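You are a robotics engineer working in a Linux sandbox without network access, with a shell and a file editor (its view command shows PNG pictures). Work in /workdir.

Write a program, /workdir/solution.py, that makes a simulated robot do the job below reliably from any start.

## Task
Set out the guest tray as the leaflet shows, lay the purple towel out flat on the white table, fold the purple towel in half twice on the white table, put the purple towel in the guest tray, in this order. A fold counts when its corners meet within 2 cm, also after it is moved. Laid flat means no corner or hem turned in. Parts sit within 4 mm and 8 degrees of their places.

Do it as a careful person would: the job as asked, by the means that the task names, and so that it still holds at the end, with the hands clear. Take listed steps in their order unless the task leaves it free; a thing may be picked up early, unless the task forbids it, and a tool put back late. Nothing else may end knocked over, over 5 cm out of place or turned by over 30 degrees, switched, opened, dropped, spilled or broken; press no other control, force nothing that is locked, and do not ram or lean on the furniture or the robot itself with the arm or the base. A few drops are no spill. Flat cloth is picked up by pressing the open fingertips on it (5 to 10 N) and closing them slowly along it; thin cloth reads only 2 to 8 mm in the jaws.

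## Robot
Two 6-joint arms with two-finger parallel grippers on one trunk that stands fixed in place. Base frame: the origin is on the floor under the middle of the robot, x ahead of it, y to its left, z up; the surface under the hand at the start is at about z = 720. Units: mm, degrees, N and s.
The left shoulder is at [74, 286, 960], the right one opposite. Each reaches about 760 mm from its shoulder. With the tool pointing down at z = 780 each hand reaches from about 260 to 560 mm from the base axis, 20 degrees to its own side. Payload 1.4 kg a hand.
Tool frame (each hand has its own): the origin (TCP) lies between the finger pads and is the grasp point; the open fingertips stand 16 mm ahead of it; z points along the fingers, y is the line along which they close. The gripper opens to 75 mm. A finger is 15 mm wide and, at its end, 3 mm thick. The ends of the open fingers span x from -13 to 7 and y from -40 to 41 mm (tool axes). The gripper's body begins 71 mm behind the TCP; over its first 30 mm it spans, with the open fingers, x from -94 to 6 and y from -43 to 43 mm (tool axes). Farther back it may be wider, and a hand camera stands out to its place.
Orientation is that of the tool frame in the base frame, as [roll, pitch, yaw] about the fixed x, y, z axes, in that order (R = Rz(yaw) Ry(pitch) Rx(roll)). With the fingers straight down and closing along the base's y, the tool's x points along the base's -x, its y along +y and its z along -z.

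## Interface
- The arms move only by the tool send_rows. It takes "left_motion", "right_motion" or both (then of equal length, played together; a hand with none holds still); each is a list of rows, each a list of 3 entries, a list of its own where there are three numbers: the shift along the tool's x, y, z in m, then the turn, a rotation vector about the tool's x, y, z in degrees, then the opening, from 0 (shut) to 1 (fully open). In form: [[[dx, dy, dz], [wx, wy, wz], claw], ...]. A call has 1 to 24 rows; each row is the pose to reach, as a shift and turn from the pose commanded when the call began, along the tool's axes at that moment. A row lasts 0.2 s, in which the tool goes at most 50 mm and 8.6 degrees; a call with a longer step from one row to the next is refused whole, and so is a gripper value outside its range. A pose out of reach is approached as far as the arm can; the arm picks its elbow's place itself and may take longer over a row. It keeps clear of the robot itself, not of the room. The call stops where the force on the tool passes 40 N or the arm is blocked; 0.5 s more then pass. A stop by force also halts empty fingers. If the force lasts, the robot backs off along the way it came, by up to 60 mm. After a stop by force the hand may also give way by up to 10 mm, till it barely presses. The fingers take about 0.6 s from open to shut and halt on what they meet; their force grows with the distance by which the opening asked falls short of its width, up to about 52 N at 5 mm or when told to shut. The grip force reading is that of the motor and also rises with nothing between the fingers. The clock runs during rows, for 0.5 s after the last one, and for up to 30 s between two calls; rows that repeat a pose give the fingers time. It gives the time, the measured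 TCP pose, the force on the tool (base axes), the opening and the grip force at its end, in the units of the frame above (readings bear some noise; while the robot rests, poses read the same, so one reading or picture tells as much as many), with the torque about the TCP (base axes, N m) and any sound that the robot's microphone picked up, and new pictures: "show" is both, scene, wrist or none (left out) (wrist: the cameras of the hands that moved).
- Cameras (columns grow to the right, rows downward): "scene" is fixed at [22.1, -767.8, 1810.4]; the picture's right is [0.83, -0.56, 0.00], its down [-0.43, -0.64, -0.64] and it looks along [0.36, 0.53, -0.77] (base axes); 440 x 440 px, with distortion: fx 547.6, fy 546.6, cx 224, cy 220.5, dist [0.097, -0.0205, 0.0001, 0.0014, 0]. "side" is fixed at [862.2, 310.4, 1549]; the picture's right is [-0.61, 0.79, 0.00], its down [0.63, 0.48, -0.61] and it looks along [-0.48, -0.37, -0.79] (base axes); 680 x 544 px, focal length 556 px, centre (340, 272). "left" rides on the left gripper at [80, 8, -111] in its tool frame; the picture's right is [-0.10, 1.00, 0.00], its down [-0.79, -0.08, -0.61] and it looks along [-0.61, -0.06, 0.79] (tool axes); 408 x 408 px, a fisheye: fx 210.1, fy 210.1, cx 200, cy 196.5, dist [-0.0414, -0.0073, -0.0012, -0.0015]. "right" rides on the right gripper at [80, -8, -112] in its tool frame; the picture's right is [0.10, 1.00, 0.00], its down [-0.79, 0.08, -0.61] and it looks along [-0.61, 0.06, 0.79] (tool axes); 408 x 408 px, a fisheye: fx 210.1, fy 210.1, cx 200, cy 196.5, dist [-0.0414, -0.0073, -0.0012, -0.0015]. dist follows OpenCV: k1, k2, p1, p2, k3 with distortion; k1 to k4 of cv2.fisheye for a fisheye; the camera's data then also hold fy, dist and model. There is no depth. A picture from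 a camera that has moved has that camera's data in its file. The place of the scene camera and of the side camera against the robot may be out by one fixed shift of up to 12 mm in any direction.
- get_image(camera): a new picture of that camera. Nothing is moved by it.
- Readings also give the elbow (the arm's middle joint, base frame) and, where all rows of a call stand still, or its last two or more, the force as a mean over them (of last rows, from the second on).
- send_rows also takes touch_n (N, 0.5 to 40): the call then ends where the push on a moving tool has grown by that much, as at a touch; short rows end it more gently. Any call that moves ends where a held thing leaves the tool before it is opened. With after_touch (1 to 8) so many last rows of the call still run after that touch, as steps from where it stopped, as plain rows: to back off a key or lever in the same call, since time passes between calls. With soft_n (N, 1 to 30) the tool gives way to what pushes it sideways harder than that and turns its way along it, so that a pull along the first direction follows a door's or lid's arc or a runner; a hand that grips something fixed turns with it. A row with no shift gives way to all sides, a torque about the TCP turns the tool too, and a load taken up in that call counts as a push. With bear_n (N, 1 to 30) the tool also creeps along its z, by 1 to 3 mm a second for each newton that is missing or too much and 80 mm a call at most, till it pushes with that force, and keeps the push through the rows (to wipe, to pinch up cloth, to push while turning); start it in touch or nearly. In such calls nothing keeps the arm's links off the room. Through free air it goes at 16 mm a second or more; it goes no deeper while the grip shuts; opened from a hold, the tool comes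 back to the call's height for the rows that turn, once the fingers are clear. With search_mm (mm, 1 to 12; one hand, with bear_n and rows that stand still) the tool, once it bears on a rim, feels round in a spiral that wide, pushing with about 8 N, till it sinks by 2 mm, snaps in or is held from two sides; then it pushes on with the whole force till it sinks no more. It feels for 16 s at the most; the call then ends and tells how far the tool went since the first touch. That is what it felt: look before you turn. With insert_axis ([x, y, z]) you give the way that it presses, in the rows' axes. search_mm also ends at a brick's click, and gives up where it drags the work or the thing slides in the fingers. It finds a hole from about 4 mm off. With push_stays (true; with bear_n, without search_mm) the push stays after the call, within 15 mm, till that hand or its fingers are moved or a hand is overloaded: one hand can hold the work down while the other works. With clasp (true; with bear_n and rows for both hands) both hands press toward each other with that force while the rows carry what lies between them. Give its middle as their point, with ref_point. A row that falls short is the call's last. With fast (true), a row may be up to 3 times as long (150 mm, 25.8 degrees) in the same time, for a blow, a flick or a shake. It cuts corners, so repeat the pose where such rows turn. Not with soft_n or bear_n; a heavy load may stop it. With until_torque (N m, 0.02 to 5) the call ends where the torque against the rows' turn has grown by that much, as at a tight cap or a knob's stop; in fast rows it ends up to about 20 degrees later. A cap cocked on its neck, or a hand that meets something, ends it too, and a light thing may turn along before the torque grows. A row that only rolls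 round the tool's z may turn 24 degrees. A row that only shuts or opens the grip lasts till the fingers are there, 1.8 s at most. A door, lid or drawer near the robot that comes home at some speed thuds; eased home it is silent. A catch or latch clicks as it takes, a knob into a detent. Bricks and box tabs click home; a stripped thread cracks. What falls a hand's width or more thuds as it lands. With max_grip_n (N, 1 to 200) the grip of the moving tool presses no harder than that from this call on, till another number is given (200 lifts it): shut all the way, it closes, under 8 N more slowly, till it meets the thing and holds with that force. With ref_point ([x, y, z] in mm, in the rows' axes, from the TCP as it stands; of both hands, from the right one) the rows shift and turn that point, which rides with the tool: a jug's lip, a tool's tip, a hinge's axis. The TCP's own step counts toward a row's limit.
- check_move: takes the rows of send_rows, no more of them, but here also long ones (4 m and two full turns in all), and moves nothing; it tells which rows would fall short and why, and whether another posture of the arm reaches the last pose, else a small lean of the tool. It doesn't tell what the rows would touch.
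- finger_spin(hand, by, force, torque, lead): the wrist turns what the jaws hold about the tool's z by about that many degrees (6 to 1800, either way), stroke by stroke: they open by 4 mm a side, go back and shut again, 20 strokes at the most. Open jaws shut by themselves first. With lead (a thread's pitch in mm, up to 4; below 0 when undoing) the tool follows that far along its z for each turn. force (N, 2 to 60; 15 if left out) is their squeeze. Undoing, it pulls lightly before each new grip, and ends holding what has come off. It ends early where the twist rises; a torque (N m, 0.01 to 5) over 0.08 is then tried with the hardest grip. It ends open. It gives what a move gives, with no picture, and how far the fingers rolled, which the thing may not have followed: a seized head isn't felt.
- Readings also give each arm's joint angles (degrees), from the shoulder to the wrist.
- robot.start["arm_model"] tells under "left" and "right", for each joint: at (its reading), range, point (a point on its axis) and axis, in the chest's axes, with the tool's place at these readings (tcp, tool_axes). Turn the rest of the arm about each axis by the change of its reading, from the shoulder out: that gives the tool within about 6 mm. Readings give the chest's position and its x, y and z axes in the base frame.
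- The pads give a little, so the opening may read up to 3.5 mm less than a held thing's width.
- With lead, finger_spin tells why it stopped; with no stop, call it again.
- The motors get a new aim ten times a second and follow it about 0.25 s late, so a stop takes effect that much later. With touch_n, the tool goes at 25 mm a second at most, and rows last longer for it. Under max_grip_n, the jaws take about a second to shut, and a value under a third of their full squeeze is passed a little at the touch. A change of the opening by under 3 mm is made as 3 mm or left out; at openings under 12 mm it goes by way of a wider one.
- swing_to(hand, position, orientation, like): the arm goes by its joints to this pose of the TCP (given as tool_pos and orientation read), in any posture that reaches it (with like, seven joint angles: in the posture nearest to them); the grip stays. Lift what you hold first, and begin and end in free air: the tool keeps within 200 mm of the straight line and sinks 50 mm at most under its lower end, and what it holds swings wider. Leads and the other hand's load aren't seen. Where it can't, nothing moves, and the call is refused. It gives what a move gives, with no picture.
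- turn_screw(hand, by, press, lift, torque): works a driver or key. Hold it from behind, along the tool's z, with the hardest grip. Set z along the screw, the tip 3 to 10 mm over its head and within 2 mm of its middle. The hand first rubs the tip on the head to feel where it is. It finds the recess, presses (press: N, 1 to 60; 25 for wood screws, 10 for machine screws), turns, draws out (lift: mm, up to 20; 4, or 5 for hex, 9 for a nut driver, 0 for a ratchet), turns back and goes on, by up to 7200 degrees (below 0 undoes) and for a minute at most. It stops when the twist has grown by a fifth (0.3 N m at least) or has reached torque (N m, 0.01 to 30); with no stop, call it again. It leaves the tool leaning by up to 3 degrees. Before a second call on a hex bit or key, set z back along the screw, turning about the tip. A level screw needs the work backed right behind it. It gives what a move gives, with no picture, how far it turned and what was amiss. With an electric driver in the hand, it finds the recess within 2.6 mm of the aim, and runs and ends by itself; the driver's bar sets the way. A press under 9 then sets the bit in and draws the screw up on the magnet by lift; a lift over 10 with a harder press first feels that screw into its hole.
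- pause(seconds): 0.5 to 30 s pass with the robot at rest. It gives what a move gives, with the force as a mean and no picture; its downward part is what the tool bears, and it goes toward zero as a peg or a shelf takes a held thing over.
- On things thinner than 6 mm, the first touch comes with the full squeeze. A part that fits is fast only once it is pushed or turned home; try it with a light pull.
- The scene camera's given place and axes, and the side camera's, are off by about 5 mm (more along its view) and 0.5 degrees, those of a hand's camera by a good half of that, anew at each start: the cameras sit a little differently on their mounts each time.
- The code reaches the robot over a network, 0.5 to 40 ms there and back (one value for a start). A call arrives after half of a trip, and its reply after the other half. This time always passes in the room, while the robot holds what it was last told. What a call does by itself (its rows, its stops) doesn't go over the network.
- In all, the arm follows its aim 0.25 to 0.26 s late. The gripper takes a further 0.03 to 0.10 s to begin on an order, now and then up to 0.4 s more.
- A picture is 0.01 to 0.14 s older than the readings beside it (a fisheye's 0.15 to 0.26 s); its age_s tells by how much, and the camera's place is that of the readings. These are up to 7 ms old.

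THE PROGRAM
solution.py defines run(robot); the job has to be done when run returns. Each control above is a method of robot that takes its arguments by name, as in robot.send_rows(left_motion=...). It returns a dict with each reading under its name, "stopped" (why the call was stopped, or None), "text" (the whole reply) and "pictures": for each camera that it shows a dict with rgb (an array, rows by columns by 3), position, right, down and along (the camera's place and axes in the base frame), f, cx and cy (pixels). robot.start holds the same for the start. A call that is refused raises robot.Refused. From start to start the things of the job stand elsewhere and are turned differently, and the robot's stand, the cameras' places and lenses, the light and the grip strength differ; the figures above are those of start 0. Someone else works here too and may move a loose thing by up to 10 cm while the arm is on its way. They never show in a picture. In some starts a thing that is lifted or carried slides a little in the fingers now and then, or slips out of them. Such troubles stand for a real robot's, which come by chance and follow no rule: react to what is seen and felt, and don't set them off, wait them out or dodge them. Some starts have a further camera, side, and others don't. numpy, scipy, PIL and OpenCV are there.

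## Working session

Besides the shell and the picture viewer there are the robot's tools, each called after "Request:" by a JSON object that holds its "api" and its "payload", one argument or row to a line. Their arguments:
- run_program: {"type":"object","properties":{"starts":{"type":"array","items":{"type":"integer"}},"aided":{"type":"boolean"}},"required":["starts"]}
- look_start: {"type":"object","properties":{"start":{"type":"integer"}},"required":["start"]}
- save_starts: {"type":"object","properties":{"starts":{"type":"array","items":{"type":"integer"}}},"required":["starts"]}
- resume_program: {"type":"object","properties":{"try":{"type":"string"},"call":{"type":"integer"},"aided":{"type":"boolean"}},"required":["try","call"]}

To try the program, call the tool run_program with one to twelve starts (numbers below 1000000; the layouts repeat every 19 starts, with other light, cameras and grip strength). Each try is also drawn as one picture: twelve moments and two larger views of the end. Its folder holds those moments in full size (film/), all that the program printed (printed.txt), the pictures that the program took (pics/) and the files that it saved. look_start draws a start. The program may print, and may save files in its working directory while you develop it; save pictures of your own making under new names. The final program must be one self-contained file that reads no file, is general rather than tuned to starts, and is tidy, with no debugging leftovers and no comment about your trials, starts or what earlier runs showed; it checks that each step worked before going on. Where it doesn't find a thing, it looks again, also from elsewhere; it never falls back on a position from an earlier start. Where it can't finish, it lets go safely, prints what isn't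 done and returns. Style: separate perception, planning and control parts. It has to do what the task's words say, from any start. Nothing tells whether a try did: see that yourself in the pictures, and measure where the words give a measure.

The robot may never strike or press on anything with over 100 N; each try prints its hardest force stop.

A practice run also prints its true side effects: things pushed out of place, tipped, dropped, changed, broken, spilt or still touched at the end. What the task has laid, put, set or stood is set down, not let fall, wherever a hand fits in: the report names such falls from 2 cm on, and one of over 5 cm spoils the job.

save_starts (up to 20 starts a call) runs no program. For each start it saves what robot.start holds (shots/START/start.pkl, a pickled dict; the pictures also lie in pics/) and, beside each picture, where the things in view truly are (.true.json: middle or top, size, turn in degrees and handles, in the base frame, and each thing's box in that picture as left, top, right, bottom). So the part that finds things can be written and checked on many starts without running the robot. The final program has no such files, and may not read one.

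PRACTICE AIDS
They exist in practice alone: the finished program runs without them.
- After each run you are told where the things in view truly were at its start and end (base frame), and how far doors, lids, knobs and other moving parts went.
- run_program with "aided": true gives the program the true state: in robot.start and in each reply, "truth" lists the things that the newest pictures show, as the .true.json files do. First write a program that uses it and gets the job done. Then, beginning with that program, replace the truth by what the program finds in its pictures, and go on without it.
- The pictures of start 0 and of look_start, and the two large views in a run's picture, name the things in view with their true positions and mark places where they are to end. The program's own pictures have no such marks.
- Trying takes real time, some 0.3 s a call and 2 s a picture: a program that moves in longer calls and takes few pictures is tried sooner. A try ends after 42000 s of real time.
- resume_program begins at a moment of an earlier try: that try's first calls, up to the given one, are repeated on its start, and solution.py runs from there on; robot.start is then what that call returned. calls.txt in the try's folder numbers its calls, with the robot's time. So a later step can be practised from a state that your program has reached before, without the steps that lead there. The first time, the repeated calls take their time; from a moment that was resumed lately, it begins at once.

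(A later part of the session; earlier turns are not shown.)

Request:
{"api": "run_program", "payload": {
  "starts": [2,3,7,9,16,0,5,15,1,12,17,18],
  "aided": true
}}

```text
start 2: the program ran to its end; ended at 246 s after 173 calls; force stops 0; side effects: none; picture: runs/020_start2/film.png
truly, at the start (base frame, mm): small shampoo bottle middle [415.0, -435.0, 770.0], turned -83.0 degrees; small conditioner bottle middle [488.0, -356.0, 770.0], turned -94.0 degrees; small body wash bottle middle [480.0, -435.0, 770.0], turned -97.0 degrees; small lotion bottle middle [415.0, -365.0, 770.0], turned -97.0 degrees; china soap dish middle [325.0, -373.0, 736.0], turned -88.0 degrees; guest soap middle [240.0, -445.0, 739.0], turned -92.0 degrees; cotton pad jar middle [354.0, -460.0, 756.0], turned -68.0 degrees; wooden jar lid middle [228.0, -370.0, 737.0], turned -88.0 degrees; purple towel middle [569.0, 234.0, 733.0], its own corners [[618.0, 57.0, 727.0], [711.0, 312.0, 723.0], [489.0, 411.0, 725.0], [426.0, 160.0, 723.0]], 54% lying open; white table top [565.0, -310.0, 720.0], turned -90.0 degrees; guest tray top [355.0, -105.0, 734.0], turned -90.0 degrees; bamboo guest tray middle [355.0, -162.0, 741.0], turned -90.0 degrees; green work board middle [345.0, -240.0, 724.0], turned -90.0 degrees
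truly, at the end (base frame, mm): small shampoo bottle middle [415.0, -435.0, 770.0], turned -83.0 degrees; small conditioner bottle middle [488.0, -356.0, 770.0], turned -94.0 degrees; small body wash bottle middle [480.0, -435.0, 770.0], turned -97.0 degrees; small lotion bottle middle [415.0, -365.0, 770.0], turned -97.0 degrees; china soap dish middle [325.0, -373.0, 736.0], turned -88.0 degrees; guest soap middle [240.0, -445.0, 739.0], turned -92.0 degrees; cotton pad jar middle [354.0, -460.0, 756.0], turned -68.0 degrees; wooden jar lid middle [228.0, -370.0, 737.0], turned -88.0 degrees; purple towel middle [326.0, -105.0, 755.0], its own corners [[282.0, -181.0, 768.0], [249.0, -158.0, 737.0], [252.0, -173.0, 741.0], [276.0, -189.0, 752.0]], 21% lying open; white table top [565.0, -310.0, 720.0], turned -90.0 degrees; guest tray top [355.0, -105.0, 734.0], turned -90.0 degrees; bamboo guest tray middle [355.0, -162.0, 741.0], turned -90.0 degrees; green work board middle [345.0, -240.0, 724.0], turned -90.0 degrees; guest tray leaflet middle [666.0, -341.0, 853.0], turned -91.0 degrees

start 3: the program ran to its end; ended at 255 s after 184 calls; force stops 0; side effects: none; picture: runs/020_start3/film.png
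truly, at the start (base frame, mm): small shampoo bottle middle [415.0, -535.0, 770.0], turned -83.0 degrees; small conditioner bottle middle [472.0, -473.0, 770.0], turned -117.0 degrees; small body wash bottle middle [494.0, -548.0, 770.0], turned 58.0 degrees; small lotion bottle middle [415.0, -465.0, 770.0], turned -97.0 degrees; china soap dish middle [325.0, -473.0, 736.0], turned -88.0 degrees; guest soap middle [240.0, -545.0, 739.0], turned -92.0 degrees; cotton pad jar middle [308.0, -548.0, 756.0], turned 90.0 degrees; wooden jar lid middle [228.0, -470.0, 737.0], turned -88.0 degrees; purple towel middle [564.0, 101.0, 733.0], its own corners [[630.0, -70.0, 727.0], [698.0, 193.0, 723.0], [467.0, 269.0, 725.0], [429.0, 14.0, 723.0]], 54% lying open; white table top [565.0, -410.0, 720.0], turned -90.0 degrees; guest tray top [355.0, -205.0, 734.0], turned -90.0 degrees; bamboo guest tray middle [355.0, -262.0, 741.0], turned -90.0 degrees; green work board middle [345.0, -340.0, 724.0], turned -90.0 degrees
truly, at the end (base frame, mm): small shampoo bottle middle [415.0, -535.0, 770.0], turned -83.0 degrees; small conditioner bottle middle [472.0, -473.0, 770.0], turned -117.0 degrees; small body wash bottle middle [494.0, -548.0, 770.0], turned 58.0 degrees; small lotion bottle middle [415.0, -465.0, 770.0], turned -97.0 degrees; china soap dish middle [325.0, -473.0, 736.0], turned -88.0 degrees; guest soap middle [240.0, -545.0, 739.0], turned -92.0 degrees; cotton pad jar middle [308.0, -548.0, 756.0], turned 90.0 degrees; wooden jar lid middle [228.0, -470.0, 737.0], turned -88.0 degrees; purple towel middle [311.0, -221.0, 762.0], its own corners [[310.0, -286.0, 802.0], [287.0, -279.0, 782.0], [307.0, -296.0, 792.0], [309.0, -289.0, 797.0]],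 15% lying open; white table top [565.0, -410.0, 720.0], turned -90.0 degrees; guest tray top [355.0, -205.0, 734.0], turned -90.0 degrees; bamboo guest tray middle [355.0, -262.0, 741.0], turned -90.0 degrees; green work board middle [345.0, -340.0, 724.0], turned -90.0 degrees

start 7: the program ran to its end; ended at 258 s after 185 calls; force stops 0; side effects: none; picture: runs/020_start7/film.png
truly, at the start (base frame, mm): small shampoo bottle middle [402.0, -365.0, 770.0], turned -173.0 degrees; small conditioner bottle middle [480.0, -265.0, 770.0], turned -84.0 degrees; small body wash bottle middle [480.0, -335.0, 770.0], turned -97.0 degrees; small lotion bottle middle [415.0, -265.0, 770.0], turned -97.0 degrees; china soap dish middle [325.0, -273.0, 736.0], turned -88.0 degrees; guest soap middle [240.0, -345.0, 739.0], turned -92.0 degrees; cotton pad jar middle [337.0, -353.0, 756.0], turned -90.0 degrees; wooden jar lid middle [228.0, -270.0, 737.0], turned -88.0 degrees; purple towel middle [464.0, 329.0, 733.0], its own corners [[498.0, 149.0, 727.0], [612.0, 396.0, 723.0], [398.0, 512.0, 725.0], [316.0, 268.0, 723.0]], 54% lying open; white table top [565.0, -210.0, 720.0], turned -90.0 degrees; guest tray top [355.0, -5.0, 734.0], turned -90.0 degrees; bamboo guest tray middle [355.0, -62.0, 741.0], turned -90.0 degrees; green work board middle [345.0, -140.0, 724.0], turned -90.0 degrees
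truly, at the end (base frame, mm): small shampoo bottle middle [402.0, -365.0, 770.0], turned -173.0 degrees; small conditioner bottle middle [480.0, -265.0, 770.0], turned -84.0 degrees; small body wash bottle middle [480.0, -335.0, 770.0], turned -97.0 degrees; small lotion bottle middle [415.0, -265.0, 770.0], turned -97.0 degrees; china soap dish middle [325.0, -273.0, 736.0], turned -88.0 degrees; guest soap middle [240.0, -345.0, 739.0], turned -92.0 degrees; cotton pad jar middle [337.0, -353.0, 756.0], turned -90.0 degrees; wooden jar lid middle [228.0, -270.0, 737.0], turned -88.0 degrees; purple towel middle [353.0, -13.0, 754.0], its own corners [[288.0, -56.0, 758.0], [312.0, -71.0, 737.0], [319.0, -89.0, 737.0], [290.0, -74.0, 741.0]], 23% lying open; white table top [565.0, -210.0, 720.0], turned -90.0 degrees; guest tray top [355.0, -5.0, 734.0], turned -90.0 degrees; bamboo guest tray middle [355.0, -62.0, 741.0], turned -90.0 degrees; green work board middle [345.0, -140.0, 724.0], turned -90.0 degrees; guest tray leaflet middle [671.0, -221.0, 853.0], turned -104.0 degrees

start 9: the program ran to its end; ended at 244 s after 177 calls; force stops 0; side effects: none; picture: runs/020_start9/film.png
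truly, at the start (base frame, mm): small shampoo bottle middle [515.0, -335.0, 770.0], turned -83.0 degrees; small conditioner bottle middle [580.0, -265.0, 770.0], turned -84.0 degrees; small body wash bottle middle [580.0, -335.0, 770.0], turned -97.0 degrees; small lotion bottle middle [515.0, -265.0, 770.0], turned -97.0 degrees; china soap dish middle [425.0, -273.0, 736.0], turned -88.0 degrees; guest soap middle [367.0, -366.0, 739.0], turned 102.0 degrees; cotton pad jar middle [437.0, -353.0, 756.0], turned -90.0 degrees; wooden jar lid middle [328.0, -270.0, 737.0], turned -88.0 degrees; purple towel middle [586.0, 359.0, 733.0], its own corners [[662.0, 192.0, 727.0], [714.0, 458.0, 723.0], [479.0, 522.0, 725.0], [456.0, 265.0, 723.0]], 54% lying open; guest tray top [455.0, -5.0, 734.0], turned -90.0 degrees; bamboo guest tray middle [455.0, -62.0, 741.0], turned -90.0 degrees; green work board middle [445.0, -140.0, 724.0], turned -90.0 degrees
truly, at the end (base frame, mm): small shampoo bottle middle [515.0, -335.0, 770.0], turned -83.0 degrees; small conditioner bottle middle [580.0, -265.0, 770.0], turned -84.0 degrees; small body wash bottle middle [580.0, -335.0, 770.0], turned -97.0 degrees; small lotion bottle middle [515.0, -265.0, 770.0], turned -97.0 degrees; china soap dish middle [425.0, -273.0, 736.0], turned -88.0 degrees; guest soap middle [367.0, -366.0, 739.0], turned 102.0 degrees; cotton pad jar middle [437.0, -353.0, 756.0], turned -90.0 degrees; wooden jar lid middle [328.0, -270.0, 737.0], turned -88.0 degrees; purple towel middle [454.0, -11.0, 753.0], its own corners [[389.0, -91.0, 757.0], [395.0, -72.0, 737.0], [401.0, -92.0, 740.0], [394.0, -97.0, 759.0]], 23% lying open; white table top [665.0, -210.0, 720.0], turned -90.0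 degrees; guest tray top [455.0, -5.0, 734.0], turned -90.0 degrees; bamboo guest tray middle [455.0, -62.0, 741.0], turned -90.0 degrees; green work board middle [445.0, -140.0, 724.0], turned -90.0 degrees; guest tray leaflet middle [742.0, -105.0, 853.0], turned -89.0 degrees

start 16: the program ran to its end; ended at 237 s after 169 calls; force stops 0; side effects: none; picture: runs/020_start16/film.png
truly, at the start (base frame, mm): small shampoo bottle middle [415.0, -335.0, 770.0], turned -83.0 degrees; small conditioner bottle middle [494.0, -282.0, 770.0], turned -4.0 degrees; small body wash bottle middle [480.0, -335.0, 770.0], turned -97.0 degrees; small lotion bottle middle [415.0, -265.0, 770.0], turned -97.0 degrees; china soap dish middle [325.0, -273.0, 736.0], turned -88.0 degrees; guest soap middle [240.0, -345.0, 739.0], turned -92.0 degrees; cotton pad jar middle [337.0, -353.0, 756.0], turned -90.0 degrees; wooden jar lid middle [228.0, -270.0, 737.0], turned -88.0 degrees; purple towel middle [537.0, 313.0, 733.0], its own corners [[638.0, 160.0, 727.0], [647.0, 431.0, 723.0], [405.0, 456.0, 725.0], [424.0, 199.0, 723.0]], 55% lying open; white table top [565.0, -210.0, 720.0], turned -90.0 degrees; guest tray top [355.0, -5.0, 734.0], turned -90.0 degrees; bamboo guest tray middle [355.0, -62.0, 741.0], turned -90.0 degrees; green work board middle [345.0, -140.0, 724.0], turned -90.0 degrees
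truly, at the end (base frame, mm): small shampoo bottle middle [415.0, -335.0, 770.0], turned -83.0 degrees; small conditioner bottle middle [494.0, -282.0, 770.0], turned -4.0 degrees; small body wash bottle middle [480.0, -335.0, 770.0], turned -97.0 degrees; small lotion bottle middle [415.0, -265.0, 770.0], turned -97.0 degrees; china soap dish middle [325.0, -273.0, 736.0], turned -88.0 degrees; guest soap middle [240.0, -345.0, 739.0], turned -92.0 degrees; cotton pad jar middle [337.0, -353.0, 756.0], turned -90.0 degrees; wooden jar lid middle [228.0, -270.0, 737.0], turned -88.0 degrees; purple towel middle [335.0, -14.0, 761.0], its own corners [[286.0, -82.0, 765.0], [281.0, -46.0, 739.0], [282.0, -89.0, 745.0], [279.0, -87.0, 751.0]], 17% lying open; white table top [565.0, -210.0, 720.0], turned -90.0 degrees; guest tray top [355.0, -5.0, 734.0], turned -90.0 degrees; bamboo guest tray middle [355.0, -62.0, 741.0], turned -90.0 degrees; green work board middle [345.0, -140.0, 724.0], turned -90.0 degrees

start 0: the program ran to its end; ended at 237 s after 172 calls; force stops 0; side effects: none; picture: runs/020_start0/film.png
truly, at the start (base frame, mm): small shampoo bottle middle [465.0, -385.0, 770.0], turned -83.0 degrees; small conditioner bottle middle [530.0, -315.0, 770.0], turned -84.0 degrees; small body wash bottle middle [530.0, -385.0, 770.0], turned -97.0 degrees; small lotion bottle middle [465.0, -315.0, 770.0], turned -97.0 degrees; china soap dish middle [375.0, -323.0, 736.0], turned -88.0 degrees; guest soap middle [290.0, -395.0, 739.0], turned -92.0 degrees; cotton pad jar middle [387.0, -403.0, 756.0], turned -90.0 degrees; wooden jar lid middle [278.0, -320.0, 737.0], turned -88.0 degrees; purple towel middle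 [584.0, 277.0, 733.0], its own corners [[713.0, 147.0, 727.0], [669.0, 414.0, 723.0], [427.0, 391.0, 725.0], [495.0, 143.0, 723.0]], 53% lying open; white table top [615.0, -260.0, 720.0], turned -90.0 degrees; guest tray top [405.0, -55.0, 734.0], turned -90.0 degrees; green work board middle [395.0, -190.0, 724.0], turned -90.0 degrees; bamboo guest tray middle [405.0, -112.0, 741.0], turned -90.0 degrees; guest tray leaflet middle [755.0, -262.0, 853.0], turned -97.0 degrees
truly, at the end (base frame, mm): small shampoo bottle middle [465.0, -385.0, 770.0], turned -83.0 degrees; small conditioner bottle middle [530.0, -315.0, 770.0], turned -84.0 degrees; small body wash bottle middle [530.0, -385.0, 770.0], turned -97.0 degrees; small lotion bottle middle [465.0, -315.0, 770.0], turned -97.0 degrees; china soap dish middle [375.0, -323.0, 736.0], turned -88.0 degrees; guest soap middle [290.0, -395.0, 739.0], turned -92.0 degrees; cotton pad jar middle [387.0, -403.0, 756.0], turned -90.0 degrees; wooden jar lid middle [278.0, -320.0, 737.0], turned -88.0 degrees; purple towel middle [377.0, -53.0, 753.0], its own corners [[334.0, -124.0, 766.0], [305.0, -102.0, 737.0], [322.0, -133.0, 742.0], [337.0, -139.0, 756.0]], 22% lying open; white table top [615.0, -260.0, 720.0], turned -90.0 degrees; guest tray top [405.0, -55.0, 734.0], turned -90.0 degrees; bamboo guest tray middle [405.0, -112.0, 741.0], turned -90.0 degrees; green work board middle [395.0, -190.0, 724.0], turned -90.0 degrees

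start 5: the program ran to its end; ended at 241 s after 172 calls; force stops 0; side effects: none; picture: runs/020_start5/film.png
truly, at the start (base frame, mm): small shampoo bottle middle [412.0, -472.0, 770.0], turned -106.0 degrees; small conditioner bottle middle [480.0, -415.0, 770.0], turned -84.0 degrees; small body wash bottle middle [480.0, -485.0, 770.0], turned -97.0 degrees; small lotion bottle middle [415.0, -415.0, 770.0], turned -97.0 degrees; china soap dish middle [325.0, -423.0, 736.0], turned -88.0 degrees; guest soap middle [240.0, -495.0, 739.0], turned -92.0 degrees; cotton pad jar middle [337.0, -503.0, 756.0], turned -90.0 degrees; wooden jar lid middle [228.0, -420.0, 737.0], turned -88.0 degrees; purple towel middle [529.0, 171.0, 733.0], its own corners [[549.0, -11.0, 727.0], [681.0, 226.0, 723.0], [477.0, 358.0, 725.0], [376.0, 121.0, 723.0]], 54% lying open; white table top [565.0, -360.0, 720.0], turned -90.0 degrees; guest tray top [355.0, -155.0, 734.0], turned -90.0 degrees; green work board middle [345.0, -290.0, 724.0], turned -90.0 degrees; bamboo guest tray middle [355.0, -212.0, 741.0], turned -90.0 degrees; guest tray leaflet middle [673.0, -268.0, 853.0], turned -99.0 degrees
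truly, at the end (base frame, mm): small shampoo bottle middle [412.0, -472.0, 770.0], turned -106.0 degrees; small conditioner bottle middle [480.0, -415.0, 770.0], turned -84.0 degrees; small body wash bottle middle [480.0, -485.0, 770.0], turned -97.0 degrees; small lotion bottle middle [415.0, -415.0, 770.0], turned -97.0 degrees; china soap dish middle [325.0, -423.0, 736.0], turned -88.0 degrees; guest soap middle [240.0, -495.0, 739.0], turned -92.0 degrees; cotton pad jar middle [337.0, -503.0, 756.0], turned -90.0 degrees; wooden jar lid middle [228.0, -420.0, 737.0], turned -88.0 degrees; purple towel middle [363.0, -151.0, 754.0], its own corners [[286.0, -213.0, 750.0], [322.0, -150.0, 737.0], [268.0, -214.0, 737.0], [282.0, -224.0, 742.0]], 23% lying open; white table top [565.0, -360.0, 720.0], turned -90.0 degrees; guest tray top [355.0, -155.0, 734.0], turned -90.0 degrees; bamboo guest tray middle [355.0, -212.0, 741.0], turned -90.0 degrees; green work board middle [345.0, -290.0, 724.0], turned -90.0 degrees; guest tray leaflet middle [673.0, -268.0, 853.0], turned -99.0 degrees

start 15: the program ran to its end; ended at 246 s after 176 calls; force stops 0; side effects: none; picture: runs/020_start15/film.png
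truly, at the start (base frame, mm): small shampoo bottle middle [465.0, -485.0, 770.0], turned -83.0 degrees; small conditioner bottle middle [536.0, -403.0, 770.0], turned 105.0 degrees; small body wash bottle middle [531.0, -505.0, 770.0], turned 138.0 degrees; small lotion bottle middle [448.0, -434.0, 770.0], turned -6.0 degrees; china soap dish middle [375.0, -423.0, 736.0], turned -88.0 degrees; guest soap middle [290.0, -495.0, 739.0], turned -92.0 degrees; cotton pad jar middle [387.0, -503.0, 756.0], turned -90.0 degrees; wooden jar lid middle [278.0, -420.0, 737.0], turned -88.0 degrees; purple towel middle [588.0, 177.0, 733.0], its own corners [[658.0, 8.0, 727.0], [719.0, 272.0, 723.0], [486.0, 343.0, 725.0], [455.0, 87.0, 723.0]], 54% lying open; white table top [615.0, -360.0, 720.0], turned -90.0 degrees; guest tray top [405.0, -155.0, 734.0], turned -90.0 degrees; bamboo guest tray middle [405.0, -212.0, 741.0], turned -90.0 degrees; green work board middle [395.0, -290.0, 724.0], turned -90.0 degrees
truly, at the end (base frame, mm): small shampoo bottle middle [465.0, -485.0, 770.0], turned -83.0 degrees; small conditioner bottle middle [536.0, -403.0, 770.0], turned 105.0 degrees; small body wash bottle middle [531.0, -505.0, 770.0], turned 138.0 degrees; small lotion bottle middle [448.0, -434.0, 770.0], turned -6.0 degrees; china soap dish middle [375.0, -423.0, 736.0], turned -88.0 degrees; guest soap middle [290.0, -495.0, 739.0], turned -92.0 degrees; cotton pad jar middle [387.0, -503.0, 756.0], turned -90.0 degrees; wooden jar lid middle [278.0, -420.0, 737.0], turned -88.0 degrees; purple towel middle [390.0, -173.0, 752.0], its own corners [[322.0, -215.0, 755.0], [312.0, -226.0, 737.0], [306.0, -233.0, 742.0], [307.0, -234.0, 748.0]], 22%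 lying open; white table top [615.0, -360.0, 720.0], turned -90.0 degrees; guest tray top [405.0, -155.0, 734.0], turned -90.0 degrees; bamboo guest tray middle [405.0, -212.0, 741.0], turned -90.0 degrees; green work board middle [395.0, -290.0, 724.0], turned -90.0 degrees; guest tray leaflet middle [736.0, -355.0, 853.0], turned -75.0 degrees

start 1: the program ran to its end; ended at 254 s after 176 calls; force stops 0; side effects: none; picture: runs/020_start1/film.png
truly, at the start (base frame, mm): small shampoo bottle middle [420.0, -409.0, 770.0], turned 45.0 degrees; small conditioner bottle middle [495.0, -301.0, 770.0], turned 177.0 degrees; small body wash bottle middle [480.0, -385.0, 770.0], turned -97.0 degrees; small lotion bottle middle [396.0, -299.0, 770.0], turned -4.0 degrees; china soap dish middle [325.0, -323.0, 736.0], turned -88.0 degrees; guest soap middle [240.0, -395.0, 739.0], turned -92.0 degrees; cotton pad jar middle [337.0, -403.0, 756.0], turned -90.0 degrees; wooden jar lid middle [228.0, -320.0, 737.0], turned -88.0 degrees; purple towel middle [547.0, 276.0, 733.0], its own corners [[581.0, 96.0, 727.0], [695.0, 342.0, 723.0], [482.0, 459.0, 725.0], [399.0, 215.0, 723.0]], 54% lying open; white table top [565.0, -260.0, 720.0], turned -90.0 degrees; guest tray top [355.0, -55.0, 734.0], turned -90.0 degrees; bamboo guest tray middle [355.0, -112.0, 741.0], turned -90.0 degrees; green work board middle [345.0, -190.0, 724.0], turned -90.0 degrees; guest tray leaflet middle [648.0, -135.0, 853.0], turned -89.0 degrees
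truly, at the end (base frame, mm): small shampoo bottle middle [420.0, -409.0, 770.0], turned 45.0 degrees; small conditioner bottle middle [495.0, -301.0, 770.0], turned 177.0 degrees; small body wash bottle middle [480.0, -385.0, 770.0], turned -97.0 degrees; small lotion bottle middle [396.0, -299.0, 770.0], turned -4.0 degrees; china soap dish middle [325.0, -323.0, 736.0], turned -88.0 degrees; guest soap middle [240.0, -395.0, 739.0], turned -92.0 degrees; cotton pad jar middle [337.0, -403.0, 756.0], turned -90.0 degrees; wooden jar lid middle [228.0, -320.0, 737.0], turned -88.0 degrees; purple towel middle [353.0, -73.0, 753.0], its own corners [[282.0, -132.0, 746.0], [296.0, -130.0, 737.0], [315.0, -141.0, 744.0], [304.0, -150.0, 759.0]], 22% lying open; white table top [565.0, -260.0, 720.0], turned -90.0 degrees; guest tray top [355.0, -55.0, 734.0], turned -90.0 degrees; bamboo guest tray middle [355.0, -112.0, 741.0], turned -90.0 degrees; green work board middle [345.0, -190.0, 724.0], turned -90.0 degrees; guest tray leaflet middle [648.0, -135.0, 853.0], turned -89.0 degrees

start 12: the program ran to its end; ended at 242 s after 176 calls; force stops 0; side effects: none; picture: runs/020_start12/film.png
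truly, at the start (base frame, mm): small shampoo bottle middle [407.0, -429.0, 770.0], turned -24.0 degrees; small conditioner bottle middle [475.0, -351.0, 770.0], turned 54.0 degrees; small body wash bottle middle [480.0, -435.0, 770.0], turned -97.0 degrees; small lotion bottle middle [415.0, -365.0, 770.0], turned -97.0 degrees; china soap dish middle [325.0, -373.0, 736.0], turned -88.0 degrees; guest soap middle [240.0, -445.0, 739.0], turned -92.0 degrees; cotton pad jar middle [337.0, -453.0, 756.0], turned -90.0 degrees; wooden jar lid middle [228.0, -370.0, 737.0], turned -88.0 degrees; purple towel middle [529.0, 217.0, 733.0], its own corners [[585.0, 42.0, 727.0], [668.0, 300.0, 723.0], [442.0, 391.0, 725.0], [389.0, 138.0, 723.0]], 54% lying open; white table top [565.0, -310.0, 720.0], turned -90.0 degrees; guest tray top [355.0, -105.0, 734.0], turned -90.0 degrees; bamboo guest tray middle [355.0, -162.0, 741.0], turned -90.0 degrees; green work board middle [345.0, -240.0, 724.0], turned -90.0 degrees
truly, at the end (base frame, mm): small shampoo bottle middle [407.0, -429.0, 770.0], turned -24.0 degrees; small conditioner bottle middle [475.0, -351.0, 770.0], turned 54.0 degrees; small body wash bottle middle [480.0, -435.0, 770.0], turned -97.0 degrees; small lotion bottle middle [415.0, -365.0, 770.0], turned -97.0 degrees; china soap dish middle [325.0, -373.0, 736.0], turned -88.0 degrees; guest soap middle [240.0, -445.0, 739.0], turned -92.0 degrees; cotton pad jar middle [337.0, -453.0, 756.0], turned -90.0 degrees; wooden jar lid middle [228.0, -370.0, 737.0], turned -88.0 degrees; purple towel middle [334.0, -105.0, 755.0], its own corners [[271.0, -176.0, 766.0], [310.0, -159.0, 738.0], [274.0, -187.0, 737.0], [273.0, -185.0, 758.0]],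 22% lying open; white table top [565.0, -310.0, 720.0], turned -90.0 degrees; guest tray top [355.0, -105.0, 734.0], turned -90.0 degrees; bamboo guest tray middle [355.0, -162.0, 741.0], turned -90.0 degrees; green work board middle [345.0, -240.0, 724.0], turned -90.0 degrees; guest tray leaflet middle [651.0, -344.0, 853.0], turned -91.0 degrees

start 17: the program ran to its end; ended at 243 s after 175 calls; force stops 0; side effects: none; picture: runs/020_start17/film.png
truly, at the start (base frame, mm): small shampoo bottle middle [415.0, -485.0, 770.0], turned -83.0 degrees; small conditioner bottle middle [480.0, -415.0, 770.0], turned -84.0 degrees; small body wash bottle middle [461.0, -468.0, 770.0], turned 93.0 degrees; small lotion bottle middle [415.0, -415.0, 770.0], turned -97.0 degrees; china soap dish middle [325.0, -423.0, 736.0], turned -88.0 degrees; guest soap middle [262.0, -506.0, 739.0], turned 169.0 degrees; cotton pad jar middle [337.0, -503.0, 756.0], turned -90.0 degrees; wooden jar lid middle [228.0, -420.0, 737.0], turned -88.0 degrees; purple towel middle [559.0, 180.0, 733.0], its own corners [[576.0, -3.0, 727.0], [712.0, 232.0, 723.0], [511.0, 368.0, 725.0], [406.0, 132.0, 723.0]], 54% lying open; white table top [565.0, -360.0, 720.0], turned -90.0 degrees; guest tray top [355.0, -155.0, 734.0], turned -90.0 degrees; green work board middle [345.0, -290.0, 724.0], turned -90.0 degrees; bamboo guest tray middle [355.0, -212.0, 741.0], turned -90.0 degrees; guest tray leaflet middle [698.0, -356.0, 853.0], turned -74.0 degrees
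truly, at the end (base frame, mm): small shampoo bottle middle [415.0, -485.0, 770.0], turned -83.0 degrees; small conditioner bottle middle [480.0, -415.0, 770.0], turned -84.0 degrees; small body wash bottle middle [461.0, -468.0, 770.0], turned 93.0 degrees; small lotion bottle middle [415.0, -415.0, 770.0], turned -97.0 degrees; china soap dish middle [325.0, -423.0, 736.0], turned -88.0 degrees; guest soap middle [262.0, -506.0, 739.0], turned 169.0 degrees; cotton pad jar middle [337.0, -503.0, 756.0], turned -90.0 degrees; wooden jar lid middle [228.0, -420.0, 737.0], turned -88.0 degrees; purple towel middle [344.0, -160.0, 756.0], its own corners [[260.0, -193.0, 758.0], [345.0, -213.0, 737.0], [275.0, -242.0, 737.0], [267.0, -224.0, 743.0]], 21% lying open; white table top [565.0, -360.0, 720.0], turned -90.0 degrees; guest tray top [355.0, -155.0, 734.0], turned -90.0 degrees; bamboo guest tray middle [355.0, -212.0, 741.0], turned -90.0 degrees; green work board middle [345.0, -290.0, 724.0], turned -90.0 degrees

start 18: the program ran to its end; ended at 244 s after 176 calls; force stops 0; side effects: none; picture: runs/020_start18/film.png
truly, at the start (base frame, mm): small shampoo bottle middle [428.0, -343.0, 770.0], turned 45.0 degrees; small conditioner bottle middle [480.0, -265.0, 770.0], turned -84.0 degrees; small body wash bottle middle [491.0, -368.0, 770.0], turned 47.0 degrees; small lotion bottle middle [415.0, -265.0, 770.0], turned -97.0 degrees; china soap dish middle [325.0, -273.0, 736.0], turned -88.0 degrees; guest soap middle [272.0, -354.0, 739.0], turned -6.0 degrees; cotton pad jar middle [337.0, -353.0, 756.0], turned -90.0 degrees; wooden jar lid middle [228.0, -270.0, 737.0], turned -88.0 degrees; purple towel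 middle [481.0, 336.0, 733.0], its own corners [[573.0, 177.0, 727.0], [598.0, 447.0, 723.0], [358.0, 486.0, 725.0], [362.0, 228.0, 723.0]], 53% lying open; white table top [565.0, -210.0, 720.0], turned -90.0 degrees; guest tray top [355.0, -5.0, 734.0], turned -90.0 degrees; bamboo guest tray middle [355.0, -62.0, 741.0], turned -90.0 degrees; green work board middle [345.0, -140.0, 724.0], turned -90.0 degrees; guest tray leaflet middle [646.0, -248.0, 853.0], turned -88.0 degrees
truly, at the end (base frame, mm): small shampoo bottle middle [428.0, -343.0, 770.0], turned 45.0 degrees; small conditioner bottle middle [480.0, -265.0, 770.0], turned -84.0 degrees; small body wash bottle middle [491.0, -368.0, 770.0], turned 47.0 degrees; small lotion bottle middle [415.0, -265.0, 770.0], turned -97.0 degrees; china soap dish middle [325.0, -273.0, 736.0], turned -88.0 degrees; guest soap middle [272.0, -354.0, 739.0], turned -6.0 degrees; cotton pad jar middle [337.0, -353.0, 756.0], turned -90.0 degrees; wooden jar lid middle [228.0, -270.0, 737.0], turned -88.0 degrees; purple towel middle [361.0, -16.0, 756.0], its own corners [[303.0, -69.0, 756.0], [326.0, -59.0, 743.0], [315.0, -86.0, 737.0], [309.0, -88.0, 740.0]], 20% lying open; white table top [565.0, -210.0, 720.0], turned -90.0 degrees; guest tray top [355.0, -5.0, 734.0], turned -90.0 degrees; bamboo guest tray middle [355.0, -62.0, 741.0], turned -90.0 degrees; green work board middle [345.0, -140.0, 724.0], turned -90.0 degrees; guest tray leaflet middle [646.0, -248.0, 853.0], turned -88.0 degrees
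```

```bash
cd /workdir && python t36.py 020 FOLD2; for s in 2 3 7 9 16 0 5 15 1 12 17 18; do echo "== $s"; grep -E "variant|TOWEL FOLD2|roll|TRIMMED" runs/020_start$s/out.txt | sed -e 's/^#[0-9]* t=[0-9]* w=[0-9]* //' | cut -c1-220; done | head -40
```

```text
  0 tipR [60.0, 22.0, 750.0] tipL [54.0, 30.0, 747.0] loop 21.1 14.3 low [-59,13,25] [-49,10,56] fin [-14,9,26] [11,11,12] [10,3,6] goalerr [12.14.] moved [-3.-3.] w 8.1 13.9
  1 tipR [58.0, 31.0, 751.0] tipL [53.0, 31.0, 745.0] loop 0.4 9.3 low [-59,25,41] [-51,29,61] fin [-11,3,22] [15,11,11] [9,4,5] goalerr [10.5.] moved [0.0.] w 5.2 8.5
 12 tipR [60.0, 21.0, 748.0] tipL [55.0, 28.0, 747.0] loop 16.6 13.5 low [-52,17,33] [-52,20,49] fin [-7,15,28] [5,8,13] [9,-4,5] goalerr [12.1.] moved [0.0.] w 6.2 6.9
 15 tipR [58.0, 30.0, 754.0] tipL [53.0, 32.0, 747.0] loop 24.6 14.3 low [-49,20,29] [-46,31,58] fin [-4,21,20] [13,3,12] [11,-3,5] goalerr [14.0.] moved [0.0.] w 6.4 9.7
 16 tipR [60.0, 30.0, 750.0] tipL [52.0, 33.0, 745.0] loop 16.7 15.4 low [-45,25,49] [-44,21,61] fin [5,15,18] [11,3,10] [18,8,4] goalerr [22.2.] moved [1.0.] w 7.6 6.1
 17 tipR [57.0, 27.0, 747.0] tipL [50.0, 32.0, 748.0] loop 41.0 6.8 low [-52,22,36] [-50,21,46] fin [-31,28,24] [-10,10,13] [4,-8,5] goalerr [11.-5.] moved [0.-1.] w 5.6 13.9
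 18 tipR [58.0, 27.0, 748.0] tipL [52.0, 31.0, 744.0] loop 25.4 8.6 low [-53,18,38] [-51,30,52] fin [-23,19,26] [5,11,11] [10,4,3] goalerr [11.4.] moved [-5.-3.] w 7.0 13.8
  2 tipR [61.0, 21.0, 748.0] tipL [51.0, 30.0, 745.0] loop 16.5 14.0 low [-51,22,39] [-49,22,52] fin [-9,11,27] [8,11,11] [11,4,3] goalerr [15.8.] moved [0.0.] w 6.6 7.8
  3 tipR [57.0, 26.0, 750.0] tipL [52.0, 30.0, 747.0] loop 38.8 17.2 low [-44,15,42] [-42,15,54] fin [-8,2,20] [3,-2,11] [13,-3,4] goalerr [14.7.] moved [-1.-2.] w 7.4 5.0
  5 tipR [58.0, 25.0, 751.0] tipL [54.0, 29.0, 747.0] loop 11.7 1.9 low [-56,32,29] [-55,26,50] fin [-17,14,25] [1,6,13] [6,-5,5] goalerr [3.6.] moved [-1.0.] w 4.1 6.1
  7 tipR [60.0, 22.0, 744.0] tipL [52.0, 30.0, 746.0] loop nan 6.5 low [-47,17,29] [-45,19,43] fin [-19,29,19] [-7,5,12] [12,2,3] goalerr [20.9.] moved [0.0.] w 6.6 6.6
  9 tipR [58.0, 25.0, 752.0] tipL [53.0, 30.0, 746.0] loop 15.1 23.9 low [-50,12,28] [-47,1,59] fin [1,10,25] [10,0,12] [10,-5,5] goalerr [13.1.] moved [-1.-1.] w 7.1 12.2
== 2
variant (14, 0, 66, -8, 10, 25, 0) yb 0.6999999999999886
TOWEL FOLD2 [[453, 63, 750], [462, 52, 723], [473, 56, 726], [470, 63, 734]] sides [30 12 11 23] top 758.0 open 0.28
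roll sq [0,0] [350,114,735] [350,114,735] [0,0,1] [0,1,-2] 758.0 TRUE [[453,63,749],[462,52,723],[473,55,726],[470,63,734]] 0.28
roll x+ [12,0] [348,113,735] [354,116,733] [0,-1,2] [1,0,-1] 758.0 TRUE [[455,63,748],[463,52,723],[475,56,726],[472,63,734]] 0.28
roll y- [0,-10] [351,114,734] [350,106,734] [-2,2,2] [1,1,-1] 758.0 TRUE [[455,60,748],[464,50,723],[475,54,726],[472,61,734]] 0.28
roll x- [-8,0] [352,114,734] [350,112,734] [-1,0,2] [-1,0,0] 758.0 TRUE [[454,59,748],[463,50,723],[475,53,726],[472,61,734]] 0.28
roll y+ [0,8] [352,113,735] [352,118,733] [0,-1,2] [-1,-1,0] 758.0 TRUE [[453,60,748],[462,50,723],[473,53,726],[471,61,734]] 0.28
roll pat [0,0] [430,81,782] [430,81,782] [-1,0,0] [-1,0,0] 758.0 TRUE [[453,59,746],[461,51,723],[473,54,726],[470,62,734]] 0.28
TOWEL TRIMMED [[453, 59, 746], [461, 51, 723], [473, 54, 726], [470, 62, 734]] sides [25 12 11 21] top 758.0 open 0.28
== 3
variant (20, 0, 75, -8, 25, 25, 1) yb -99.30000000000001
TOWEL FOLD2 [[451, -9, 743], [459, -12, 723], [472, -16, 727], [462, -14, 734]] sides [21 14 12 15] top 754.0 open 0.28
roll sq [0,0] [354,59,739] [354,59,739] [0,1,2] [0,-1,-1] 754.0 TRUE [[450,-9,743],[458,-12,723],[471,-16,727],[461,-14,734]] 0.28
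roll x+ [12,0] [351,58,741] [358,59,739] [1,0,0] [0,-1,-1] 754.0 TRUE [[453,-8,743],[461,-11,723],[474,-15,727],[464,-13,734]] 0.28
roll y- [0,-10] [355,57,740] [353,52,740] [1,0,1] [0,0,0] 754.0 TRUE [[453,-10,743],[461,-12,723],[474,-17,727],[464,-15,734]] 0.28
roll x- [-8,0] [357,58,740] [352,57,739] [0,0,2] [0,0,-1] 754.0 TRUE [[451,-10,743],[459,-13,723],[472,-17,727],[461,-15,734]] 0.28
roll y+ [0,8] [354,57,739] [354,63,738] [0,-1,1] [-1,0,0] 753.0 TRUE [[450,-9,743],[457,-12,723],[470,-17,727],[460,-14,734]] 0.28
roll pat [0,0] [445,19,784] [445,19,784] [2,0,-1] [2,0,-1] 753.0 TRUE [[448,-10,742],[457,-12,723],[470,-17,727],[459,-15,734]] 0.28
TOWEL TRIMMED [[448, -10, 742], [457, -12, 723], [470, -17, 727], [459, -15, 734]] sides [21 14 13 14] top 753.0 open 0.28
== 7
variant (26, 0, 75, -8, 38, 25, 0) yb 100.69999999999999
TOWEL FOLD2 [[449, 163, 742], [469, 135, 723], [481, 138, 726], [462, 140, 735]] sides [39 12 21 27] top 766.0 open 0.27
roll sq [0,0] [353,201,744] [353,201,744] [-1,1,0] [1,0,0] 765.0 TRUE [[449,162,743],[469,135,723],[481,138,726],[462,140,735]] 0.27
roll x+ [12,0] [350,201,745] [363,200,746] [-1,0,1] [0,0,-1] 762.0 TRUE [[453,160,742],[469,135,723],[481,138,726],[462,139,735]] 0.27
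roll y- [0,-10] [356,200,748] [357,192,746] [-1,0,1] [0,1,-1] 762.0 TRUE [[455,159,742],[469,135,723],[481,138,726],[463,139,735]] 0.27
roll x- [-8,0] [358,200,746] [346,201,743] [-2,1,1] [0,0,0] 762.0 TRUE [[447,153,743],[469,135,723],[481,138,727],[457,136,735]] 0.28
roll y+ [0,8] [354,200,744] [352,207,743] [0,0,0] [0,0,-1] 762.0 TRUE [[446,153,743],[469,135,723],[481,138,727],[456,135,735]] 0.28
roll pat [0,0] [448,174,781] [448,174,781] [0,0,-1] [0,0,-1] 762.0 TRUE [[442,152,741],[467,135,723],[479,138,727],[454,136,735]] 0.28
TOWEL TRIMMED [[442, 152, 741], [467, 135, 723], [479, 138, 727], [454, 136, 735]] sides [35 13 26 20] top 762.0 open 0.28
== 9
variant (14, 10, 66, 0, 25, 25, 1) yb 100.69999999999999
TOWEL FOLD2 [[472, 165, 748], [472, 155, 723], [482, 151, 728], [482, 156, 735]] sides [26 11  8 18] top 762.0 open 0.28
roll sq [0,0] [358,213,736] [358,213,736] [0,1,4] [0,0,-1] 762.0 TRUE [[471,165,748],[472,155,723],[482,151,728],[482,156,735]] 0.28
roll x+ [12,0] [356,213,735] [357,214,735] [-1,1,3] [0,0,0] 762.0 TRUE [[470,164,748],[472,155,723],[482,151,728],[482,156,735]] 0.28
roll y- [0,-10] [359,213,735] [359,207,735] [-2,0,3] [0,1,0] 763.0 TRUE [[471,162,748],[473,153,723],[483,149,728],[483,154,735]] 0.28
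roll x- [-8,0] [361,212,735] [361,212,735] [-2,1,4] [0,0,0] 763.0 TRUE [[470,162,748],[473,153,723],[483,149,728],[483,154,735]] 0.28
roll y+ [0,8] [360,213,736] [360,215,734] [-1,1,3] [1,0,-1] 763.0 TRUE [[470,162,748],[473,153,723],[483,150,728],[483,154,735]] 0.28
roll pat [0,0] [453,176,786] [453,176,786] [1,1,-1] [1,1,-1] 763.0 TRUE [[470,161,746],[473,152,723],[483,149,728],[483,154,735]] 0.28
TOWEL TRIMMED [[470, 161, 746], [473, 152, 723], [483, 149, 728], [483, 154, 735]] sides [24 11  8 18] top 763.0 open 0.28
```

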